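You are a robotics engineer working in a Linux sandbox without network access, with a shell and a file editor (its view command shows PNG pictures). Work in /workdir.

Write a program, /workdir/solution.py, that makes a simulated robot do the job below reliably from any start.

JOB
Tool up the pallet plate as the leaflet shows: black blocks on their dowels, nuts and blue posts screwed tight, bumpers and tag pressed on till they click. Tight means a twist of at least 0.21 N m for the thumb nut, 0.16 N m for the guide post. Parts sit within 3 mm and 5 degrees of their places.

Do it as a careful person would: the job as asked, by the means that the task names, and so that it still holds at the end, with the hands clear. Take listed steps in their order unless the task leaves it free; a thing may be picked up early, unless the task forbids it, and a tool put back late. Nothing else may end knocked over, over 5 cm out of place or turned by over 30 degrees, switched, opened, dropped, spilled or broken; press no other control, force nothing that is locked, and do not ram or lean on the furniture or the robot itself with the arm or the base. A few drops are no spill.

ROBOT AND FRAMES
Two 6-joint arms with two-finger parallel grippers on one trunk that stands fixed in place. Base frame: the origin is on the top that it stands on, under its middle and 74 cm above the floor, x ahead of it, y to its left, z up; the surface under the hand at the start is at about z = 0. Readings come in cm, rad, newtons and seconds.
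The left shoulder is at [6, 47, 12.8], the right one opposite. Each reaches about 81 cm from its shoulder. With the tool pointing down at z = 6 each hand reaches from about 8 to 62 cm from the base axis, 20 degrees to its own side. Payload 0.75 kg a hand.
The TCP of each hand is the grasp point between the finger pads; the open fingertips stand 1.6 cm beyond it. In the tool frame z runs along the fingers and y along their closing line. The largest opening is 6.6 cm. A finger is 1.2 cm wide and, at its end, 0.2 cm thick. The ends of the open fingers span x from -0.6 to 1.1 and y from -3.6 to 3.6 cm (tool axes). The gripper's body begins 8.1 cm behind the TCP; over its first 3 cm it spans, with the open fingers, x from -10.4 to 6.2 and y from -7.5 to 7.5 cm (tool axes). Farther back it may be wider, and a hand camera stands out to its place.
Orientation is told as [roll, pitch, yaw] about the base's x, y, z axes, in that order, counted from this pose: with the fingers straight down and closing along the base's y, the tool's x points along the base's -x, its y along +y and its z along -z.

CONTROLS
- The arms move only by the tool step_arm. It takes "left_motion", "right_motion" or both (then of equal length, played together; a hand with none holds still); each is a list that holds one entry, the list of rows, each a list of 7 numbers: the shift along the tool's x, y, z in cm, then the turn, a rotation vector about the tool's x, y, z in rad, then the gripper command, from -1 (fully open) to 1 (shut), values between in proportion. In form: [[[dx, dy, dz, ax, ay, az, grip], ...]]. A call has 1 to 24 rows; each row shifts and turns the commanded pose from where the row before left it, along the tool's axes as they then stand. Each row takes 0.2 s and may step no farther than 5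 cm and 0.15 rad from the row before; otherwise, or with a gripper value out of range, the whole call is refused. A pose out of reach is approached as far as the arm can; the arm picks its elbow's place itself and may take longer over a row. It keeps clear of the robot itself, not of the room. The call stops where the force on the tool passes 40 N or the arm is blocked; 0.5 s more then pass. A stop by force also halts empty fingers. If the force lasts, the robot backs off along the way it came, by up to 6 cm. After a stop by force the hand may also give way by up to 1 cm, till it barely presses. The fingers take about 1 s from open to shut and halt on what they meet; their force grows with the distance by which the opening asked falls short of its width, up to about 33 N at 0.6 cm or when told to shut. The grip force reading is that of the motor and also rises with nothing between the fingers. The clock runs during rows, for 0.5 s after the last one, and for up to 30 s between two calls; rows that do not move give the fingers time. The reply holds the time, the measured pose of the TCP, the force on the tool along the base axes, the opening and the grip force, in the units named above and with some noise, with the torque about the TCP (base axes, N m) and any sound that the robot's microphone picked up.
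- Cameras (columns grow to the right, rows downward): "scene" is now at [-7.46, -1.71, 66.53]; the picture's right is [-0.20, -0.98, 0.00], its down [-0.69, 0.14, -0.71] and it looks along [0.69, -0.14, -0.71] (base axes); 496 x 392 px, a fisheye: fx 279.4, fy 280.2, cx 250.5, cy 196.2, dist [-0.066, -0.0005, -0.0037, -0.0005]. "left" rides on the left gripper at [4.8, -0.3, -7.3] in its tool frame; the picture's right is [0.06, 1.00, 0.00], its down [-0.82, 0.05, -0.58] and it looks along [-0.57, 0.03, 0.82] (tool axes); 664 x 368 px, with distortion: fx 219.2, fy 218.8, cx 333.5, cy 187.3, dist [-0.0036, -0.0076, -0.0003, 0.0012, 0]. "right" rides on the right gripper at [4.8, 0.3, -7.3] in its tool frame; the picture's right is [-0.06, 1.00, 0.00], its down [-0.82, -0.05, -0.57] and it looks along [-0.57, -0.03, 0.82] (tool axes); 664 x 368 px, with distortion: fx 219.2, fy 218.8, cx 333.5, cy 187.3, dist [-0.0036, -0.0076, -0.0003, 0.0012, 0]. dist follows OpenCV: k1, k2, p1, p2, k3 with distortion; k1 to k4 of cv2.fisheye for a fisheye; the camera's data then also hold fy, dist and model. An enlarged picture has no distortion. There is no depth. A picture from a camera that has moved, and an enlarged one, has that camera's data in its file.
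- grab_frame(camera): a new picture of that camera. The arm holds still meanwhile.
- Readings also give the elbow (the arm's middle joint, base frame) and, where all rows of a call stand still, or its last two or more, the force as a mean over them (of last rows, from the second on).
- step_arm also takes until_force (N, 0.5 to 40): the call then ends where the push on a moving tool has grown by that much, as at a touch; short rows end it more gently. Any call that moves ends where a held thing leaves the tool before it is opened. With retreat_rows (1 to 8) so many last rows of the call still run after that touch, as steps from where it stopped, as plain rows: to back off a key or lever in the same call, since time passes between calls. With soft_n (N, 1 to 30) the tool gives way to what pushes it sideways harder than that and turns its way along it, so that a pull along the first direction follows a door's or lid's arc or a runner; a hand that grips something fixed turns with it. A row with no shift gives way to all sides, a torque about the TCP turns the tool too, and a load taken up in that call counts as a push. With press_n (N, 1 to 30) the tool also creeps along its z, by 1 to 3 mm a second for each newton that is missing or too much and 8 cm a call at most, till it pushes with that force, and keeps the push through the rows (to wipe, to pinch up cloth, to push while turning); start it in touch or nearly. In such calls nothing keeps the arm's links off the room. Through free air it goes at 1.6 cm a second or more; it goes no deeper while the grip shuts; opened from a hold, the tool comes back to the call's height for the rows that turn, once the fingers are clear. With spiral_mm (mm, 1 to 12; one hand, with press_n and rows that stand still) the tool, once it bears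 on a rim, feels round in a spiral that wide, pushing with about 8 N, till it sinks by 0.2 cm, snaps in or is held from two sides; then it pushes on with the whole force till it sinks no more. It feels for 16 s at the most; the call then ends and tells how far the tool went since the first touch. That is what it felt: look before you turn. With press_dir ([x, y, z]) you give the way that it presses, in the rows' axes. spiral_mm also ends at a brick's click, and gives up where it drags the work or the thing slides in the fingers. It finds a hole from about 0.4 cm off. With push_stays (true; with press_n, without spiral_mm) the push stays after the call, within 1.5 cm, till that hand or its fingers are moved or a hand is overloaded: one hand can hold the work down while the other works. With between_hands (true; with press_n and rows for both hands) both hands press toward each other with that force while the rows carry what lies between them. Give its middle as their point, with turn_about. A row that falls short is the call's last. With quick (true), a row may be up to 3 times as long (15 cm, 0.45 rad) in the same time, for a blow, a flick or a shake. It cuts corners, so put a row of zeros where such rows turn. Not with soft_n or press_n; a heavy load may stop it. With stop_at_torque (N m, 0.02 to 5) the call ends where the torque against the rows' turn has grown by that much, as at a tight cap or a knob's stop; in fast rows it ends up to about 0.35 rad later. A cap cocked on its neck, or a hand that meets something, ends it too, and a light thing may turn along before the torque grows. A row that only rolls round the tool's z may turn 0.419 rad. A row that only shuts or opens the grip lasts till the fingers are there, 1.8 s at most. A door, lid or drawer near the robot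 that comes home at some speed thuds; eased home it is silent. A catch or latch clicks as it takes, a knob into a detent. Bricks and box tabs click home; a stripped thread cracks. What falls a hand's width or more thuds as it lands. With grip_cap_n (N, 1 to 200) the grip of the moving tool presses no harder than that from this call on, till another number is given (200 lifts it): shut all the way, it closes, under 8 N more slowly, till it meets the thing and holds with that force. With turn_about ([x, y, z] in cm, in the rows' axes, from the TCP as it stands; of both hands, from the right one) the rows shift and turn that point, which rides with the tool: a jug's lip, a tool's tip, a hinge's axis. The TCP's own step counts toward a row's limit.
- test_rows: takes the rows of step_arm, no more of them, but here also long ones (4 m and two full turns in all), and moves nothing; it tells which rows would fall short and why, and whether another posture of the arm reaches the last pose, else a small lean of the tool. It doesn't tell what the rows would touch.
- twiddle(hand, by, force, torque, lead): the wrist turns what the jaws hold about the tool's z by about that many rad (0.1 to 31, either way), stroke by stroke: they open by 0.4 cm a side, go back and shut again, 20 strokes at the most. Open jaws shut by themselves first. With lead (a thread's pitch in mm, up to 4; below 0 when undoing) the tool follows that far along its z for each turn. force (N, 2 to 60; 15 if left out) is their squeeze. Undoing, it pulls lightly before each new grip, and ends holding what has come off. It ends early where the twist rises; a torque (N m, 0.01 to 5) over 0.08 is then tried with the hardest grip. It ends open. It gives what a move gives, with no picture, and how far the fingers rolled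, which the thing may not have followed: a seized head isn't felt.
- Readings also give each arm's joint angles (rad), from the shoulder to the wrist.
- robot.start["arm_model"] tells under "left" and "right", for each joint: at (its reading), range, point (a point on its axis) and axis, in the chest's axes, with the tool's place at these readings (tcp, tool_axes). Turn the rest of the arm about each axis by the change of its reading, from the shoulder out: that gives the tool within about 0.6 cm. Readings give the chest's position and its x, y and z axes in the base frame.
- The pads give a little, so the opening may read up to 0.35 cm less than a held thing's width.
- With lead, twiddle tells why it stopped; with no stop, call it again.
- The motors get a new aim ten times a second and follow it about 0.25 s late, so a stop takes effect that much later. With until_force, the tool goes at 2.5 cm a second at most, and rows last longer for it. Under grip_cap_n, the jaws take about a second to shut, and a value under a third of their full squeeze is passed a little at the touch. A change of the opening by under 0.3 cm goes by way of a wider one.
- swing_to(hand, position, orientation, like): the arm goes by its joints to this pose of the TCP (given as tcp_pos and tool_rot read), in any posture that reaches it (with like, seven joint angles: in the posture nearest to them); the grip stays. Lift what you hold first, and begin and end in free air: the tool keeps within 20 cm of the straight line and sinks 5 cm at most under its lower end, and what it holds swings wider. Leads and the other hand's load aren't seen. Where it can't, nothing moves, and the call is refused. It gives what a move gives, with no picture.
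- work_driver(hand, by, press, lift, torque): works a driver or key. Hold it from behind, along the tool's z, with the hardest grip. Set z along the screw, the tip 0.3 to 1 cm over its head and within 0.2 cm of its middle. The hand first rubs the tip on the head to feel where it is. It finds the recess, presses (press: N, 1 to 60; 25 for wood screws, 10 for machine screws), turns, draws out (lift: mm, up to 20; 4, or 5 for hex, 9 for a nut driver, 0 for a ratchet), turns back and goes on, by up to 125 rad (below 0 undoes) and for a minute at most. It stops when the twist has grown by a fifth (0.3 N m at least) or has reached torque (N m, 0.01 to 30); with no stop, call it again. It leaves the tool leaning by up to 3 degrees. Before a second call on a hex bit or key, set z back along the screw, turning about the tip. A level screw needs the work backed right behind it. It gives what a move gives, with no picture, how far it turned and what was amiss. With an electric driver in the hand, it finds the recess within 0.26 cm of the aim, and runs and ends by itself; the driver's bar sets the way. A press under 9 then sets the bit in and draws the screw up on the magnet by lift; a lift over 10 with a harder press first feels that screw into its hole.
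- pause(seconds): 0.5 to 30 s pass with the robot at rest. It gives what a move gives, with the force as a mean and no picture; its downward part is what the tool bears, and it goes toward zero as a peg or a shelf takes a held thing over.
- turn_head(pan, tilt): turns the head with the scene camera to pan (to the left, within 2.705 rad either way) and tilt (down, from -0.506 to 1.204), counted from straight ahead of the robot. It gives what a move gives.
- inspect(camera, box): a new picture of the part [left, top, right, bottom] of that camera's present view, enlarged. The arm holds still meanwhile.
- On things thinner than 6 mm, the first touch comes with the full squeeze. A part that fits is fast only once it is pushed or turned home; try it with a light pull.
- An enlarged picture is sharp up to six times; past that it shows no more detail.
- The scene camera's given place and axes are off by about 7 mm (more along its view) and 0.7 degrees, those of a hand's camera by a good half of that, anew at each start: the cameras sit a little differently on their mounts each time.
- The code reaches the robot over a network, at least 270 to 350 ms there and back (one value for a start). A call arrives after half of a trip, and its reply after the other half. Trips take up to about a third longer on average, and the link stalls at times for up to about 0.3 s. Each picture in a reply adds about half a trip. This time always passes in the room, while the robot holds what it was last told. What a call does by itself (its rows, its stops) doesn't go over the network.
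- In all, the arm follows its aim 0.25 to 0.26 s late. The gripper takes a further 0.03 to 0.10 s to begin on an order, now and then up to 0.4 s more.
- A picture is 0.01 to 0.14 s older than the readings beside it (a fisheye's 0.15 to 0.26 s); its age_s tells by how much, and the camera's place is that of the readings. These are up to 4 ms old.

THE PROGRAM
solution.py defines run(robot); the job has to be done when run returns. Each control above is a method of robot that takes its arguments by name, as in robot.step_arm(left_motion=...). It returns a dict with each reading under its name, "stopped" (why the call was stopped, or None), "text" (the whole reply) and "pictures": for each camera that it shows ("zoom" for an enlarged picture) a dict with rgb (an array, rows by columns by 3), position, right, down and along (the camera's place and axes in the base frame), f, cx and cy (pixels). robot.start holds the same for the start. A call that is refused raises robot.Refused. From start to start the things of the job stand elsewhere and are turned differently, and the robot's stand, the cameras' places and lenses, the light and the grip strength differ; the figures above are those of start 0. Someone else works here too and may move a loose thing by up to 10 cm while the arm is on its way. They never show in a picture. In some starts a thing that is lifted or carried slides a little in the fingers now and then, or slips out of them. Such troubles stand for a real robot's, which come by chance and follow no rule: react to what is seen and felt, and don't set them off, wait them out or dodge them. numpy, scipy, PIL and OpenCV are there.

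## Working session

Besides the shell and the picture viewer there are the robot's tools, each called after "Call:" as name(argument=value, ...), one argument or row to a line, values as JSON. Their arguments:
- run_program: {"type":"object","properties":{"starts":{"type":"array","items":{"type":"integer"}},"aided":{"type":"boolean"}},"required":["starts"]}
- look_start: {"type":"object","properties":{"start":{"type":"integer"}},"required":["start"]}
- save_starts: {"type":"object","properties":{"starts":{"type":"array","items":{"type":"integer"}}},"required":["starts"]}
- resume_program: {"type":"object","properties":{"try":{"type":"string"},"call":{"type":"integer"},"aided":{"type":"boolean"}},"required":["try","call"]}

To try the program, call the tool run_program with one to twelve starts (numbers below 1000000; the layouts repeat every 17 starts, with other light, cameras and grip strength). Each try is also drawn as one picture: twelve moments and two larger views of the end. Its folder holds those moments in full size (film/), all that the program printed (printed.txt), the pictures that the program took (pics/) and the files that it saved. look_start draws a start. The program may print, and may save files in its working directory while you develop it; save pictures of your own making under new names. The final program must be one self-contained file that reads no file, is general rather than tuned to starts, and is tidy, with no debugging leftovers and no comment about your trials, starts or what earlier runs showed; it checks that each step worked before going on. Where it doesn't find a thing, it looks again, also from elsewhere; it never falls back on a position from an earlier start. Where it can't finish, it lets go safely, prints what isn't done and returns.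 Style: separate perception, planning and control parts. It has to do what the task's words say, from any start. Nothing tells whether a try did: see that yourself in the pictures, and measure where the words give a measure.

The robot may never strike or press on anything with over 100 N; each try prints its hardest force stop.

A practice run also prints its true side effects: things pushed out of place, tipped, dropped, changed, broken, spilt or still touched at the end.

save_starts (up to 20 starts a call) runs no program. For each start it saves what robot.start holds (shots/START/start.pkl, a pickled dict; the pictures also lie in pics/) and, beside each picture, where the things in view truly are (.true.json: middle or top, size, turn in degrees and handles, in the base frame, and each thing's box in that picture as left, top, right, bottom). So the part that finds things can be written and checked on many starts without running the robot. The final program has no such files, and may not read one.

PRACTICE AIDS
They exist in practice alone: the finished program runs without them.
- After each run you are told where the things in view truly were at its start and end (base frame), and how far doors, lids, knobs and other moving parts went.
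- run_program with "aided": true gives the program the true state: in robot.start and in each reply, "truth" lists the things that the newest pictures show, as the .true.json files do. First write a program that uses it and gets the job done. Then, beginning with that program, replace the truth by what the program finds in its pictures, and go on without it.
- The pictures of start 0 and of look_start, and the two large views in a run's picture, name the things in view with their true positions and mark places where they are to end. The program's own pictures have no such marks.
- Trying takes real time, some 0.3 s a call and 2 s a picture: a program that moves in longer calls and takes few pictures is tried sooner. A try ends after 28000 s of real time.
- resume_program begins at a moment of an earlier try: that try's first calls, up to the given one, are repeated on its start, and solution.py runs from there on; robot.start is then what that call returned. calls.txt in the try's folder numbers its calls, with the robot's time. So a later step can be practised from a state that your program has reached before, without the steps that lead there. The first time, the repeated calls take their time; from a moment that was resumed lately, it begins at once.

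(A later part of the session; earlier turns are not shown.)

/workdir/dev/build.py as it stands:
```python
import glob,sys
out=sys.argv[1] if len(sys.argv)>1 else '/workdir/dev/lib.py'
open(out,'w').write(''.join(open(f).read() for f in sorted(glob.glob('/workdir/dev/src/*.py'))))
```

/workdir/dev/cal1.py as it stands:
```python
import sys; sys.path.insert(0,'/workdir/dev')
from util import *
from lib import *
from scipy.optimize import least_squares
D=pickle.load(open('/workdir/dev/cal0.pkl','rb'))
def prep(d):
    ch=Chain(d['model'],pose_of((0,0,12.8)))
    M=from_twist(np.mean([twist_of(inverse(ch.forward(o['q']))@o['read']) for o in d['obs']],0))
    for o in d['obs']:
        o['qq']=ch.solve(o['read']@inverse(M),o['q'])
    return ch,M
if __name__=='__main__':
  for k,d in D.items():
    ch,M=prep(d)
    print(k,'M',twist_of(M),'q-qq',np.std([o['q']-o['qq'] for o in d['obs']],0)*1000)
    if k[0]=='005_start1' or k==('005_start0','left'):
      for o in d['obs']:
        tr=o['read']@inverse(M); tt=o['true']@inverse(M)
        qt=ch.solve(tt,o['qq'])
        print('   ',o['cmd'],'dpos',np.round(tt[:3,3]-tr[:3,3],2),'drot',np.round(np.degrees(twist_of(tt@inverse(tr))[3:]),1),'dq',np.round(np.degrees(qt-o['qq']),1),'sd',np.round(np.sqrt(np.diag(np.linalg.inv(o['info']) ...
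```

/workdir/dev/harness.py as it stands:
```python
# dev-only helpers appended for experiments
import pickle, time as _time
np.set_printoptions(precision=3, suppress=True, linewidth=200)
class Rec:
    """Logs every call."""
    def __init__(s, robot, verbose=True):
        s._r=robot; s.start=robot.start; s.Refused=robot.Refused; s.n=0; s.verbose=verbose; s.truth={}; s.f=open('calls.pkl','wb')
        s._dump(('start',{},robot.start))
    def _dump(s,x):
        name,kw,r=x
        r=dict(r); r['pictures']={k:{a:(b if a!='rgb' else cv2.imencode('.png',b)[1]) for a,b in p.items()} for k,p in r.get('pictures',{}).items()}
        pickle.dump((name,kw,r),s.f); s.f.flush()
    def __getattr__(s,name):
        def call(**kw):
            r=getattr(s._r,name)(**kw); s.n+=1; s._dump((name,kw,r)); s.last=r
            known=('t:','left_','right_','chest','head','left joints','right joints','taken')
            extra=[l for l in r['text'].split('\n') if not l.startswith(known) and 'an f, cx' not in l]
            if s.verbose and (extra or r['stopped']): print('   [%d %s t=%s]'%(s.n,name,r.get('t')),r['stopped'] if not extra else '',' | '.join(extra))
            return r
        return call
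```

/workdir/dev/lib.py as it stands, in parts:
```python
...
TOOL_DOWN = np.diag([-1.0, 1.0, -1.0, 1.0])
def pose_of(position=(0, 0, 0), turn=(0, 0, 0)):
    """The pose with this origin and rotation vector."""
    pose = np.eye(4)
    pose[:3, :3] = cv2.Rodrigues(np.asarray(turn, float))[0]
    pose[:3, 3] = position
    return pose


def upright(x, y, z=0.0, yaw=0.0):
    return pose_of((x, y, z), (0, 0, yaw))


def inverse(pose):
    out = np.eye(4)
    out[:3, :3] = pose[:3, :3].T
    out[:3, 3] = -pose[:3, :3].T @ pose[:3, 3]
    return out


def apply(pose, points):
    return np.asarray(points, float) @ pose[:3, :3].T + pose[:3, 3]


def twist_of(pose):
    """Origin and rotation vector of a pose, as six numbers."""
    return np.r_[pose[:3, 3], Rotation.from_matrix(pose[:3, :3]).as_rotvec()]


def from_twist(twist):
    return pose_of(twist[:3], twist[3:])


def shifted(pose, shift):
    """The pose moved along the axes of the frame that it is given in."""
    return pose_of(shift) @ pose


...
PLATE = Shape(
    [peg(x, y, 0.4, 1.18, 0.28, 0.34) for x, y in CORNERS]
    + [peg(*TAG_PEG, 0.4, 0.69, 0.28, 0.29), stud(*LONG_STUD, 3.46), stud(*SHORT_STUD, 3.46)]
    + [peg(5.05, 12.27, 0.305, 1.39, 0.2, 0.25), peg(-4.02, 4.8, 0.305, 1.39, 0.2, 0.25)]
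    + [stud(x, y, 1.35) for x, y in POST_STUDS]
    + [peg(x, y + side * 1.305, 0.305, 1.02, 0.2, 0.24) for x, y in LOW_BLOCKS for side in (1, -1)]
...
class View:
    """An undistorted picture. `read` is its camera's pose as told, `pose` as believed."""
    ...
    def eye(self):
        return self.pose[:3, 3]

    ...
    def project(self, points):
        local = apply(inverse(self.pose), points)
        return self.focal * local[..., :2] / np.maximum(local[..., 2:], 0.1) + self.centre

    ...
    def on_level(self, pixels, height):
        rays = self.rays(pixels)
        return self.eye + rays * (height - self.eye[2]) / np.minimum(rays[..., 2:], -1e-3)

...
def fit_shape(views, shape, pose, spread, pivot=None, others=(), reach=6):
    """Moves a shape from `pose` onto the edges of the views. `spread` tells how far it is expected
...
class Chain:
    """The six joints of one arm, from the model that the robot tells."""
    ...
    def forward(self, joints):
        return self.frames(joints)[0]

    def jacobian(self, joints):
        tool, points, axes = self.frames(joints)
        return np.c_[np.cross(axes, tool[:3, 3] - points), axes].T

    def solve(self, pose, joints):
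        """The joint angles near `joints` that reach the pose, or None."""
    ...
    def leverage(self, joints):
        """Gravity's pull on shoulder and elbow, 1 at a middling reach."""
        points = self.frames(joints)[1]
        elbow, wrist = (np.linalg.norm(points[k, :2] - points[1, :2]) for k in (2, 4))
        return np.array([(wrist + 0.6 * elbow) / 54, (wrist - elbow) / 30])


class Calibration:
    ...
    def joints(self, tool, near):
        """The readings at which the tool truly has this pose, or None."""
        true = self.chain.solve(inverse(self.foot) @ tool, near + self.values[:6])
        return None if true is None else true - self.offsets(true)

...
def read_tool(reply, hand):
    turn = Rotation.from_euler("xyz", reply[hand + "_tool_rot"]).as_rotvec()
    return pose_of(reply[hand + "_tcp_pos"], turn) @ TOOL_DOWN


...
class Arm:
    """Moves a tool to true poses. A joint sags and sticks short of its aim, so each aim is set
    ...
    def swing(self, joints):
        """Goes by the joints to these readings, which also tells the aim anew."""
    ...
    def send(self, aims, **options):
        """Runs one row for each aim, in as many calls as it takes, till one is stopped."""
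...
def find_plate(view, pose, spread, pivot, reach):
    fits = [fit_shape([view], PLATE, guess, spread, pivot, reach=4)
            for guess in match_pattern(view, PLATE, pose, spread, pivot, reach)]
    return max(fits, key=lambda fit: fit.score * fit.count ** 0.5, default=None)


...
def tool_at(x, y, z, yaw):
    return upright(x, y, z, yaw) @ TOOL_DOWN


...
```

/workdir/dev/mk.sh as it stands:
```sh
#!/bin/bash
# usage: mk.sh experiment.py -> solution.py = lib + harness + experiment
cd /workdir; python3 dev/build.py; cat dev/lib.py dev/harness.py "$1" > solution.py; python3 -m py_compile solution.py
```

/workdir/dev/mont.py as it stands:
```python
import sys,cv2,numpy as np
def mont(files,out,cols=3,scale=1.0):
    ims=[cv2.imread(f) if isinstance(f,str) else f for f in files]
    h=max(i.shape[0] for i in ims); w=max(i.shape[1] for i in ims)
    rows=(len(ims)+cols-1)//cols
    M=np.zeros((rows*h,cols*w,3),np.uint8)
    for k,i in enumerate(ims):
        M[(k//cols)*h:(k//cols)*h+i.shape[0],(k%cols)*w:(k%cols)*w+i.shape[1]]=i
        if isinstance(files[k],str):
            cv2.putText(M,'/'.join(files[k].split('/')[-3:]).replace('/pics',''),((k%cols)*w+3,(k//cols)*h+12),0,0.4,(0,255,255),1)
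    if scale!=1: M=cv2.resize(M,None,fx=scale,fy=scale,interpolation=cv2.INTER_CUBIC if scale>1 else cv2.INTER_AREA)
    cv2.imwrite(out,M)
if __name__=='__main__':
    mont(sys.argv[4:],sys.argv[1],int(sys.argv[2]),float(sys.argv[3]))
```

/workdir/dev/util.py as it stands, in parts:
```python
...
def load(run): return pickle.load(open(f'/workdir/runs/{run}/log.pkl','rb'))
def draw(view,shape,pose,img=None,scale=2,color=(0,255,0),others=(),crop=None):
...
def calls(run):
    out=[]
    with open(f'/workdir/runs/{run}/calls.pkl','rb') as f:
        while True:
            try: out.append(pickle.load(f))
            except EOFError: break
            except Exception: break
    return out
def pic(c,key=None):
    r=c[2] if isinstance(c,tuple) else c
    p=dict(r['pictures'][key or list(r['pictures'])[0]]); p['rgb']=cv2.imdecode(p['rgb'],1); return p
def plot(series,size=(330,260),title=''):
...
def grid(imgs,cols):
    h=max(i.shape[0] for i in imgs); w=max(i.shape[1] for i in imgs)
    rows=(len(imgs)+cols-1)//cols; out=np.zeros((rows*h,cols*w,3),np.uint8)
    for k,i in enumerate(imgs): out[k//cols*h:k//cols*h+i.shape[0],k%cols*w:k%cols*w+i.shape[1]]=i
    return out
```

```bash
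cd /workdir/dev; cat > a4.py <<'EOF'
from util import *
from lib import *
C=calls(sys.argv[1]); st=C[0][2]; h='left'
ch=Chain(st['arm_model'][h],pose_of(st['chest position']))
R=[];V=[]
for n,(name,kw,r) in enumerate(C[1:],1):
    if name=='swing_to':
        if kw['hand']!=h: continue
        aim=pose_of(kw['position'],Rotation.from_euler('xyz',kw['orientation']).as_rotvec())@TOOL_DOWN
    elif name=='step_arm':
        for row in kw[h+'_motion'][0]: aim=aim@from_twist(np.array(row[:6]))
    else:
        V.append((len(R)-1,View(pic(r)))); continue
    told=np.array(r[h+'_joint angles'])[Chain.JOINTS]
    R.append((r['t'],told,ch.solve(read_tool(r,h),told),ch.solve(aim,told)))
t=np.array([r[0] for r in R]); told,q,c=(np.array([r[k] for r in R])*1e3 for k in (1,2,3))
n=np.arange(len(R))
ims=[plot([(n,q[:,j]-c[0,j]),(n,told[:,j]-c[0,j]),(n,c[:,j]-c[0,j])],size=(500,260),title='J%d'%(j+1)) for j in range(6)]
g=[cv2.cvtColor(v.rgb,cv2.COLOR_RGB2GRAY).astype(np.float32) for _,v in V]
sh=[]
for a in g:
    M=np.eye(2,3,dtype=np.float32); cv2.findTransformECC(g[0][10:200],a[10:200],M,cv2.MOTION_TRANSLATION); sh.append(M[:,2].copy())
sh=np.array(sh); p=V[0][1].on_level([332,100],1.2); pr=np.array([v.project(p) for _,v in V])-[332,100]
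k=[i for i,_ in V]
ims+=[plot([(k,sh[:,j]),(k,pr[:,j])],size=(500,260),title='seen(blue) vs read px f=%d'%V[0][1].focal) for j in range(2)]
cv2.imwrite('../view/hyst.png',grid(ims,2))
EOF
python3 a4.py 009_start1
```

```text
(no output)
```

View /workdir/view/hyst.png

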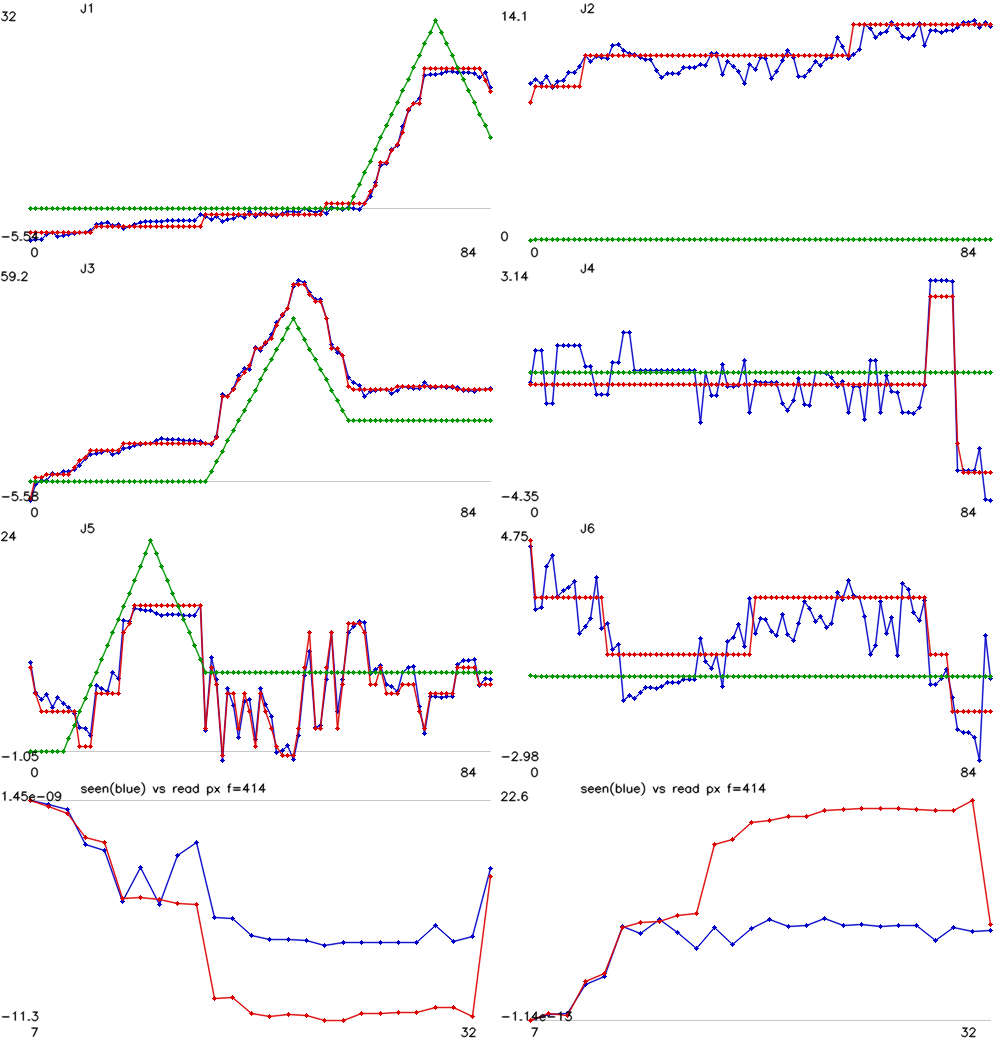

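```bash
cd /workdir/dev
cat cal2.py; python3 - <<'EOF'
from util import *
L=load('005_start1'); print(type(L), len(L)); 
for x in L[:14]: print([type(y) if not isinstance(y,str) else y for y in x], list(x[1].keys())[:4] if isinstance(x[1],dict) else '')
EOF
```

```text
from cal1 import *
def grav(ch,q):
    tool,pts,ax=ch.frames(q)
    ms=[(0.8,(pts[1]+pts[2])/2,2),(0.32,(pts[2]+pts[3])/2,3),(0.41,(pts[3]+pts[4])/2,4),(0.12,(pts[4]+pts[5])/2,5),(0.6,apply(tool,[-1,0,-10]),6)]
    return np.array([sum(np.cross(c-pts[j],[0,0,-9.8*m])@ax[j]/100 for m,c,n in ms if j<n) for j in range(6)])
def model(ch,o,x):
    dq=x[:6]+x[12:18]*o['g']
    return from_twist(x[18:24])@ch.forward(o['qq']+dq)@inverse(ch.forward(o['qq']))@o['read']@from_twist(x[6:12])
for name,sg in (('off+mount',np.r_[[.04]*6,[.4]*3,[.007]*3,[1e-6]*6,[.1,.1,.1,1e-5,1e-5,1e-5]]),('+sag',np.r_[[.04]*6,[.4]*3,[.007]*3,1e-6,.01,.01,.03,.03,1e-6,[.1,.1,.1,1e-5,1e-5,1e-5]]),('+base',np.r_[[.04]*6,[.4]*3,[.007]*3,[1e-6]*6,[1,1,1,.02,.02,.02]])):
  print(name)
  for k,d in D.items():
    ch,M=prep(d); obs=[o for o in d['obs'] if o['score']>.5]
    for o in obs:
        o['g']=grav(ch,o['qq']); 
        C=np.linalg.inv(o['info'])*.3+np.diag([.02]*3+[.001]*3)**2; o['W']=np.linalg.inv(np.linalg.cholesky(C))
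    f=lambda x:np.r_[np.concatenate([o['W']@twist_of(inverse(model(ch,o,x))@o['true']) for o in obs]),x/sg]
    s=least_squares(f,np.zeros(24),x_scale=sg,loss='soft_l1'); x=s.x
    E=np.array([twist_of(inverse(model(ch,o,x)@inverse(M))@o['true']@inverse(M)) for o in obs])
    print(k[0][-1],k[1][0],'cost %.0f'%s.cost,'off',np.round(np.degrees(x[:6]),1),'mount',np.round(x[6:9],2),np.round(np.degrees(x[9:12]),1),'sag',np.round(x[13:17]*1000,1),'base',np.round(x[18:21],2),np.round(np.degrees(x[21:]),1),'res',np.round(E.std(0)[:3]*10,1),np.round(np.degrees(E.std(0)[3:]),2))
print(obs[0]['g'],obs[5]['g'],obs[-4]['g'])
<class 'list'> 85
['start', <class 'dict'>] ['stopped', 'text', 't', 'left_tcp_pos']
['park', <class 'dict'>] ['stopped', 'text', 't', 'left_tcp_pos']
['park', <class 'dict'>] ['stopped', 'text', 't', 'left_tcp_pos']
['head', <class 'dict'>] ['stopped', 'text', 't', 'left_tcp_pos']
['scene', <class 'dict'>] ['stopped', 'text', '1.75 times; it has an f, cx and cy of its own', 'truth']
['scene', <class 'dict'>] ['stopped', 'text', '2.89 times; it has an f, cx and cy of its own', 'truth']
['head', <class 'dict'>] ['stopped', 'text', 't', 'left_tcp_pos']
['scene', <class 'dict'>] ['stopped', 'text', '1.75 times; it has an f, cx and cy of its own', 'truth']
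['scene', <class 'dict'>] ['stopped', 'text', '2.89 times; it has an f, cx and cy of its own', 'truth']
['head', <class 'dict'>] ['stopped', 'text', 't', 'left_tcp_pos']
['scene', <class 'dict'>] ['stopped', 'text', '1.75 times; it has an f, cx and cy of its own', 'truth']
['scene', <class 'dict'>] ['stopped', 'text', '2.89 times; it has an f, cx and cy of its own', 'truth']
['head', <class 'dict'>] ['stopped', 'text', 't', 'left_tcp_pos']
['scene', <class 'dict'>] ['stopped', 'text', '4.98 times; it has an f, cx and cy of its own', 'truth']
```

```bash
cd /workdir/dev; cat cal1.py | head -20; cat > cal3.py <<'EOF'
import pickle
from util import *
from lib import *
D=pickle.load(open('cal0.pkl','rb'))
src=open('cal1.py').read()
exec(src[src.index('def prep'):].split('\nif ')[0].split('\nfor ')[0])
def model(ch,o,x):
    dq=x[:6]+x[12:18]*o['h']+np.r_[0,x[24:26]*(ch.leverage(o['qq'])-1),0,0,0]
    return from_twist(x[18:24])@ch.forward(o['qq']+dq)@inverse(ch.forward(o['qq']))@o['read']@from_twist(x[6:12])
for name,b in (('none',1e-6),('play',.01)):
  sg=np.r_[[.04]*6,[.4]*3,[.007]*3,[b]*6,[.7,.7,.2,.002,.002,.002],.012,.012]
  print(name)
  for k,d in D.items():
    ch,M=prep(d); obs=d['obs']; h=np.zeros(6)
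    for a,o in zip(obs[:1]+obs,obs):
        h=np.clip(h+(o['qq']-a['qq'])/0.012,-1,1); o['h']=h
    obs=[o for o in obs[1:] if o['score']>.5]
    for o in obs:
        C=np.linalg.inv(o['info'])*.3+np.diag([.02]*3+[.001]*3)**2; o['W']=np.linalg.inv(np.linalg.cholesky(C))
    f=lambda x:np.r_[np.concatenate([o['W']@twist_of(inverse(model(ch,o,x))@o['true']) for o in obs]),x/sg]
    s=least_squares(f,np.zeros(26),x_scale=sg,loss='soft_l1'); x=s.x
    E=np.array([twist_of(inverse(model(ch,o,x)@inverse(M))@o['true']@inverse(M)) for o in obs])
    print(k[0][-1],k[1][0],len(obs),'cost %.0f'%s.cost,'play',np.round(x[12:18]*1000,1),'res',np.round(E.std(0)[:3]*10,2),np.round(np.degrees(E.std(0)[3:]),2))
EOF
python3 cal3.py
```

```text
import sys; sys.path.insert(0,'/workdir/dev')
from util import *
from lib import *
from scipy.optimize import least_squares
D=pickle.load(open('/workdir/dev/cal0.pkl','rb'))
def prep(d):
    ch=Chain(d['model'],pose_of((0,0,12.8)))
    M=from_twist(np.mean([twist_of(inverse(ch.forward(o['q']))@o['read']) for o in d['obs']],0))
    for o in d['obs']:
        o['qq']=ch.solve(o['read']@inverse(M),o['q'])
    return ch,M
if __name__=='__main__':
  for k,d in D.items():
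    ch,M=prep(d)
    print(k,'M',twist_of(M),'q-qq',np.std([o['q']-o['qq'] for o in d['obs']],0)*1000)
    if k[0]=='005_start1' or k==('005_start0','left'):
      for o in d['obs']:
        tr=o['read']@inverse(M); tt=o['true']@inverse(M)
        qt=ch.solve(tt,o['qq'])
        print('   ',o['cmd'],'dpos',np.round(tt[:3,3]-tr[:3,3],2),'drot',np.round(np.degrees(twist_of(tt@inverse(tr))[3:]),1),'dq',np.round(np.degrees(qt-o['qq']),1),'sd',np.round(np.sqrt(np.diag(np.linalg.inv(o['info'])))[:3].max(),2))
none
0 l 13 cost 34 play [ 0. -0.  0. -0. -0. -0.] res [0.78 0.39 1.18] [0.09 0.2  0.07]
0 r 15 cost 17 play [ 0. -0.  0.  0. -0. -0.] res [0.43 0.37 0.17] [0.09 0.11 0.03]
1 l 15 cost 39 play [ 0.  0.  0. -0. -0. -0.] res [0.58 0.43 0.26] [0.07 0.13 0.04]
1 r 15 cost 18 play [ 0. -0.  0.  0. -0.  0.] res [0.47 0.33 0.32] [0.1  0.14 0.03]
3 l 15 cost 69 play [ 0.  0.  0. -0. -0. -0.] res [0.61 0.64 0.9 ] [0.18 0.27 0.05]
3 r 15 cost 21 play [ 0. -0.  0.  0. -0.  0.] res [0.55 0.52 0.5 ] [0.16 0.17 0.05]
5 l 15 cost 42 play [ 0. -0.  0.  0. -0. -0.] res [0.49 0.42 0.25] [0.15 0.09 0.03]
5 r 15 cost 19 play [ 0. -0.  0.  0. -0.  0.] res [0.44 0.39 0.28] [0.1  0.14 0.05]
play
0 l 13 cost 33 play [ 0.1  0.1 -0.  -0.2 -0.6 -0.3] res [0.76 0.37 1.2 ] [0.09 0.2  0.07]
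0 r 15 cost 15 play [ 0.1 -0.1  0.3  0.  -0.1 -0.3] res [0.41 0.35 0.21] [0.09 0.1  0.02]
1 l 15 cost 37 play [ 0.3  0.3  0.3 -0.4 -0.2 -0. ] res [0.56 0.39 0.26] [0.07 0.13 0.05]
1 r 15 cost 15 play [ 0.1 -0.3 -0.2  0.  -0.7  0.1] res [0.45 0.3  0.34] [0.1  0.14 0.03]
3 l 15 cost 68 play [ 0.2  0.2  0.3 -0.2 -0.1 -0.4] res [0.6  0.66 0.9 ] [0.18 0.27 0.04]
3 r 15 cost 19 play [ 0.2 -0.   0.1  0.1 -0.3  0.4] res [0.53 0.5  0.51] [0.16 0.17 0.04]
5 l 15 cost 40 play [ 0.2  0.2  0.4  0.2 -0.2  0.1] res [0.47 0.4  0.24] [0.15 0.09 0.04]
5 r 15 cost 18 play [ 0.2 -0.   0.2  0.1 -0.2  0.2] res [0.41 0.37 0.29] [0.11 0.14 0.05]
```

```bash
cd /workdir/dev; python3 - <<'EOF'
s=open('a4.py').read()
s=s.replace("    M=np.eye(2,3,dtype=np.float32); cv2.findTransformECC(g[0][10:200],a[10:200],M,cv2.MOTION_TRANSLATION); sh.append(M[:,2].copy())",
"""    r=cv2.matchTemplate(a,g[0][60:140,250:414],cv2.TM_CCOEFF_NORMED); r=cv2.resize(r,None,fx=5,fy=5,interpolation=cv2.INTER_CUBIC); l=cv2.minMaxLoc(r)[3]; sh.append((np.array(l)-2)/5-[250,60])""")
s=s.replace("grid(ims,2)","grid(ims[-2:],2)")
open('a4.py','w').write(s)
EOF
python3 a4.py 009_start1
```

```text
(no output)
```

View /workdir/view/hyst.png

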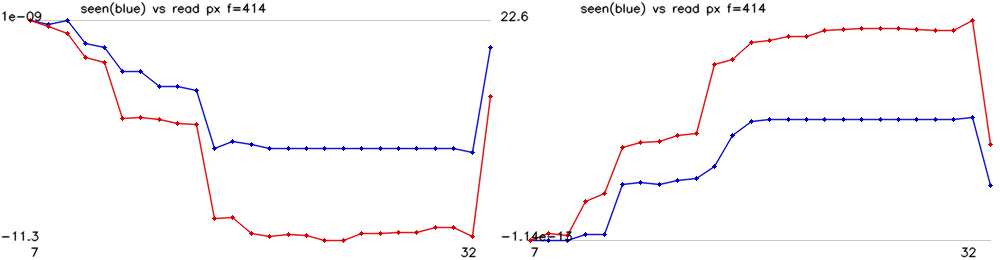

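```bash
cd /workdir/dev; cat > a5.py <<'EOF'
from util import *
from lib import *
C=calls('009_start1')
V=[View(pic(r)) for n,kw,r in C[1:] if n=='inspect']
import json
best=None
for y in (-5,0,5):
    f=find_plate(V[0],upright(30,y,1.2),np.r_[[0.9]*3,[0.05]*3],V[0].pose,90)
    if f and (best is None or f.score*f.count**.5>best.score*best.count**.5): best=f
P=best.pose; print(best.score,best.count,twist_of(P))
p=np.array([28,10,1.2])
ims=[]
for k,v in enumerate(V):
    f=fit_shape([v],PLATE,P,np.r_[[.3]*3,[.01]*3],v.pose,reach=10)
    print(k,round(f.score,2),'plate moved',(apply(f.pose@inverse(P),p)-p)*10,'read tip',(apply(v.pose,[0,0,14])-apply(V[0].pose,[0,0,14]))*10)
    if k in(0,15): ims.append(draw(v,PLATE,f.pose,scale=1))
cv2.imwrite('../view/t.png',grid(ims,2))
EOF
python3 a5.py
```

```text
0.6832939244409285 431 [29.895  0.638  0.123  0.031 -0.025 -0.078]
0 0.68 plate moved [-0.007 -0.002 -0.01 ] read tip [0. 0. 0.]
1 0.69 plate moved [0.028 0.035 0.052] read tip [-0.138  0.14  -0.236]
2 0.69 plate moved [0.221 0.055 0.044] read tip [-0.012  0.201 -0.808]
3 0.7 plate moved [ 0.033 -0.099  0.025] read tip [-0.655  0.827 -1.768]
4 0.7 plate moved [ 0.044 -0.128 -0.025] read tip [-0.795  0.966 -2.005]
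5 0.71 plate moved [ 0.031 -0.214  0.014] read tip [-1.498  2.099 -2.321]
6 0.71 plate moved [-0.021 -0.229  0.068] read tip [-1.624  2.114 -2.342]
7 0.7 plate moved [ 0.041 -0.235  0.063] read tip [-1.639  2.127 -2.455]
8 0.7 plate moved [-0.042 -0.21   0.034] read tip [-1.795  2.185 -2.578]
9 0.7 plate moved [-0.004 -0.303  0.02 ] read tip [-1.824  2.202 -2.702]
10 0.72 plate moved [-0.107  0.095 -0.083] read tip [-2.787  4.266 -3.115]
11 0.71 plate moved [-0.153  0.054 -0.039] read tip [-2.904  4.293 -3.134]
12 0.7 plate moved [-0.254  0.023 -0.008] read tip [-3.222  4.692 -3.164]
13 0.7 plate moved [-0.225  0.017 -0.079] read tip [-3.249  4.748 -3.197]
14 0.7 plate moved [-0.263  0.023 -0.065] read tip [-3.356  4.748 -3.201]
15 0.7 plate moved [-0.194 -0.008 -0.018] read tip [-3.362  4.76  -3.209]
16 0.71 plate moved [-0.239  0.03  -0.063] read tip [-3.478  4.891 -3.327]
17 0.71 plate moved [-0.194  0.012 -0.09 ] read tip [-3.487  4.896 -3.334]
18 0.71 plate moved [-0.249 -0.086 -0.091] read tip [-3.58   4.793 -3.329]
19 0.71 plate moved [-0.231 -0.057 -0.085] read tip [-3.576  4.791 -3.326]
20 0.7 plate moved [-0.231 -0.036 -0.073] read tip [-3.577  4.784 -3.324]
21 0.71 plate moved [-0.22   0.001 -0.043] read tip [-3.57   4.781 -3.319]
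22 0.7 plate moved [-0.214 -0.067 -0.028] read tip [-3.564  4.675 -3.314]
23 0.7 plate moved [-0.201 -0.04  -0.092] read tip [-3.566  4.672 -3.414]
24 0.71 plate moved [-0.205 -0.048 -0.045] read tip [-3.746  4.902 -3.401]
25 0.71 plate moved [0.008 0.202 0.034] read tip [-1.856  1.722 -2.819]
```

View /workdir/view/t.png

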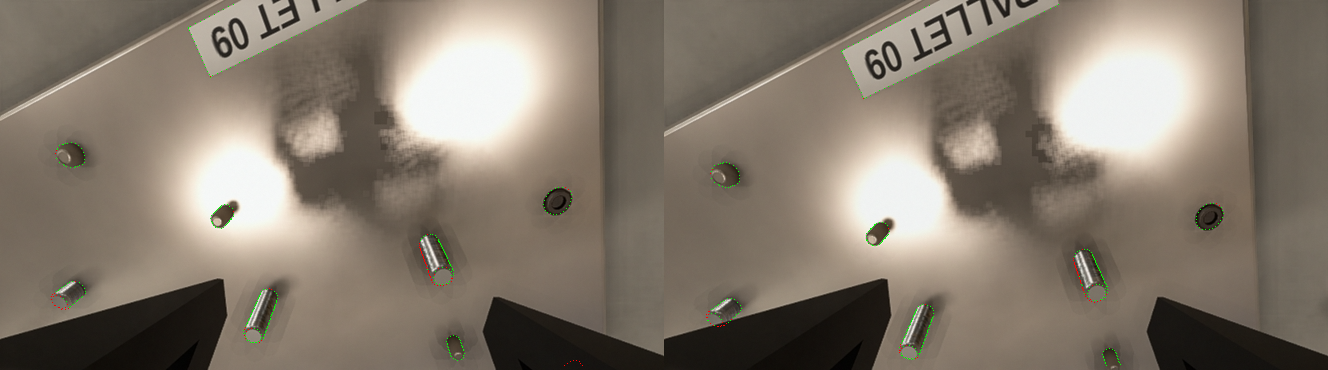

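```bash
cd /workdir/dev; cat > a6.py <<'EOF'
from util import *
from lib import *
h='left'; Q=[];T=[]
for run in sys.argv[1:]:
  C=calls(run); st=C[0][2]
  ch=Chain(st['arm_model'][h],pose_of(st['chest position']))
  for n,(name,kw,r) in enumerate(C[1:],1):
    if name=='swing_to':
        if kw['hand']!=h: continue
        aim=pose_of(kw['position'],Rotation.from_euler('xyz',kw['orientation']).as_rotvec())@TOOL_DOWN
    elif name=='step_arm' and h+'_motion' in kw:
        for row in kw[h+'_motion'][0]: aim=aim@from_twist(np.array(row[:6]))
    else: continue
    told=np.array(r[h+'_joint angles'])[Chain.JOINTS]; q=ch.solve(read_tool(r,h),told)
    Q.append((q-ch.solve(aim,told))*1e3); T.append(ch.jacobian(q).T@np.r_[np.array(r[h+'_contact_force'])/100,r[h+'_ft_torque']])
Q=np.array(Q);T=np.array(T)
ims=[plot([(Q[:,j],T[:,j],0)],title='J%d r=%.2f k=%.0f'%(j+1,np.corrcoef(Q[:,j],T[:,j])[0,1],np.polyfit(Q[:,j],T[:,j],1)[0]*1e3)) for j in range(6)]
cv2.imwrite('../view/hyst.png',grid(ims,3))
EOF
python3 a6.py 009_start1 008_start1
```

```text
(no output)
```

View /workdir/view/hyst.png

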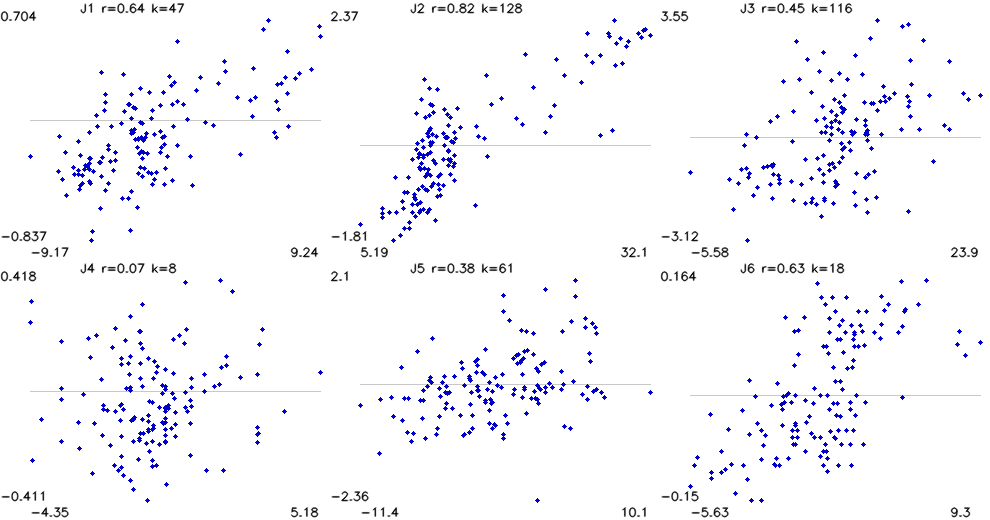

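```bash
cd /workdir; cat > dev/e4.py <<'EOF'
def run(robot):
    robot=Rec(robot)
    a=Arm(robot,'left'); b=Arm(robot,'right')
    b.swing(b.calibration.joints(tool_at(30,-52,30,0),b.joints))
    g0=tool_at(28,10,12,-0.5)
    q0=a.chain.solve(g0,a.joints)
    F=a.chain.forward
    a.swing(q0); rng=np.random.default_rng(0)
    def rep(name,E):
        E=np.array(E); print(name,'mean',E.mean(0).round(1),'\n     std',E.std(0).round(2))
    def err(c): return np.r_[(a.joints-c)*1e3,(F(a.joints)[:3,3]-F(c)[:3,3])*10]
    E=[]
    for k in range(10):
        q=q0.copy(); q[4]+=1.5e-3*k; t=robot.last['t']; a.swing(q); E.append(err(a.chain.solve(a.aim,q)))
    print(np.array(E)[:,4].round(1),robot.last['t']-t); rep('swing ramp',E)
    h=np.array([1,1,1,1,-1,1])
    for name,m,n in (('25/3',25,3),('25/1',25,1),('40/6',40,6),('swing',25,0)):
        E=[]
        for k in range(10):
            c=a.chain.solve(shifted(g0,rng.normal(0,.15,3)),q0); pre=c-h*m*1e-3
            if n: a.send([F(pre)]*2+[F(pre+(c-pre)*j/n) for j in range(1,n+1)]+[F(c)])
            else: a.send([F(pre)]); a.swing(c); c=a.chain.solve(a.aim,c)
            E.append(err(c))
        rep(name,E)
EOF
dev/mk.sh dev/e4.py
```

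```text
(no output)
```

Call:
run_program(
  starts=[1],
  aided=true,
)

```text
start 1: the program ran to its end; ended at 95 s after 62 calls; force stops 0; side effects: none; picture: runs/010_start1/film.png
truly, at the start (base frame, cm): long nest bar middle [19.2, 24.6, 1.1], turned -65.0 degrees; locating pin middle [36.1, 23.2, 2.2], turned -65.0 degrees; low stop block middle [11.9, -18.5, 1.8], turned -125.0 degrees; short nest bar middle [29.4, 37.5, 1.1], turned 148.0 degrees; low stop block middle [29.3, -33.2, 1.8], turned 109.0 degrees; tall rest block middle [20.0, -40.9, 4.8], turned -156.0 degrees; thumb nut middle [11.6, 7.5, 0.8], turned 0.0 degrees; thumb nut middle [51.6, 39.1, 0.8], turned 62.0 degrees; guide post middle [37.5, -25.4, 7.7], turned -90.0 degrees; guide post middle [37.5, -32.6, 7.7], turned -90.0 degrees; corner bumper middle [17.3, -27.5, 1.0], turned -74.0 degrees; corner bumper middle [43.9, -21.0, 1.0], turned 145.0 degrees; corner bumper middle [7.4, -25.5, 1.0], turned -155.0 degrees; corner bumper middle [46.0, -36.6, 1.0], turned 24.0 degrees; data tag middle [19.2, 38.0, 0.6], turned -39.0 degrees; leaflet middle [58.6, 1.4, 13.3], turned -93.0 degrees
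truly, at the end (base frame, cm): long nest bar middle [19.2, 24.6, 1.1], turned -65.0 degrees; locating pin middle [36.1, 23.2, 2.2], turned -65.0 degrees; low stop block middle [11.9, -18.5, 1.8], turned -125.0 degrees; short nest bar middle [29.4, 37.5, 1.1], turned 148.0 degrees; low stop block middle [29.3, -33.2, 1.8], turned 109.0 degrees; tall rest block middle [20.0, -40.9, 4.8], turned -156.0 degrees; thumb nut middle [11.6, 7.5, 0.8], turned 0.0 degrees; thumb nut middle [51.6, 39.1, 0.8], turned 62.0 degrees; guide post middle [37.5, -25.4, 7.7], turned -90.0 degrees; guide post middle [37.5, -32.6, 7.7], turned -90.0 degrees; corner bumper middle [17.3, -27.5, 1.0], turned -74.0 degrees; corner bumper middle [43.9, -21.0, 1.0], turned 145.0 degrees; corner bumper middle [7.4, -25.5, 1.0], turned -155.0 degrees; corner bumper middle [46.0, -36.6, 1.0], turned 24.0 degrees; data tag middle [19.2, 38.0, 0.6], turned -39.0 degrees; leaflet middle [58.6, 1.4, 13.3], turned -93.0 degrees
[ 1.9  0.6 -1.3 -3.1 -1.7 -0.1 -2.  -4.  -6.  -0.1] 1.0
swing ramp mean [-3.9 13.5  4.6 -1.5 -1.6  1.8  1.2  1.9 -7.2] 
     std [0.36 0.46 1.71 0.45 2.23 0.57 0.28 0.3  0.46]
25/3 mean [-3.3  6.5  1.6 -4.2  1.5 -1.9  1.5  1.8 -3.2] 
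     std [1.74 2.24 4.08 2.06 3.11 2.81 0.56 0.74 0.68]
25/1 mean [-3.1  6.8  1.  -3.6  2.4  0.1  1.3  1.7 -3.2] 
     std [1.72 3.68 5.96 2.82 4.93 2.39 0.45 0.89 1.26]
40/6 mean [-3.3  4.8  4.2 -4.6  0.6 -1.7  1.3  2.3 -3.3] 
     std [2.47 1.88 1.6  0.97 2.01 3.62 0.92 0.56 0.79]
swing mean [-4.  12.1  3.1 -4.2  3.3 -6.1  1.4  2.6 -6.2] 
     std [1.4  3.91 2.43 1.64 2.24 1.74 0.41 0.89 1.37]
```

```bash
cd /workdir; ls runs/010_start1 runs/010_start1/film start0/pics; python3 -c "
import cv2; a=cv2.imread('runs/010_start1/film.png'); print(a.shape)"
```

```text
runs/010_start1:
calls.pkl
calls.txt
film
film.png
pics
printed.txt
solution.py

runs/010_start1/film:
00_0s.png
01_12s.png
02_19s.png
03_31s.png
04_36s.png
05_49s.png
06_54s.png
07_65s.png
08_70s.png
09_81s.png
10_87s.png
11_95s.png

start0/pics:
000_left.json
000_left.png
000_right.json
000_right.png
000_scene.json
000_scene.png
(1000, 1280, 3)
```

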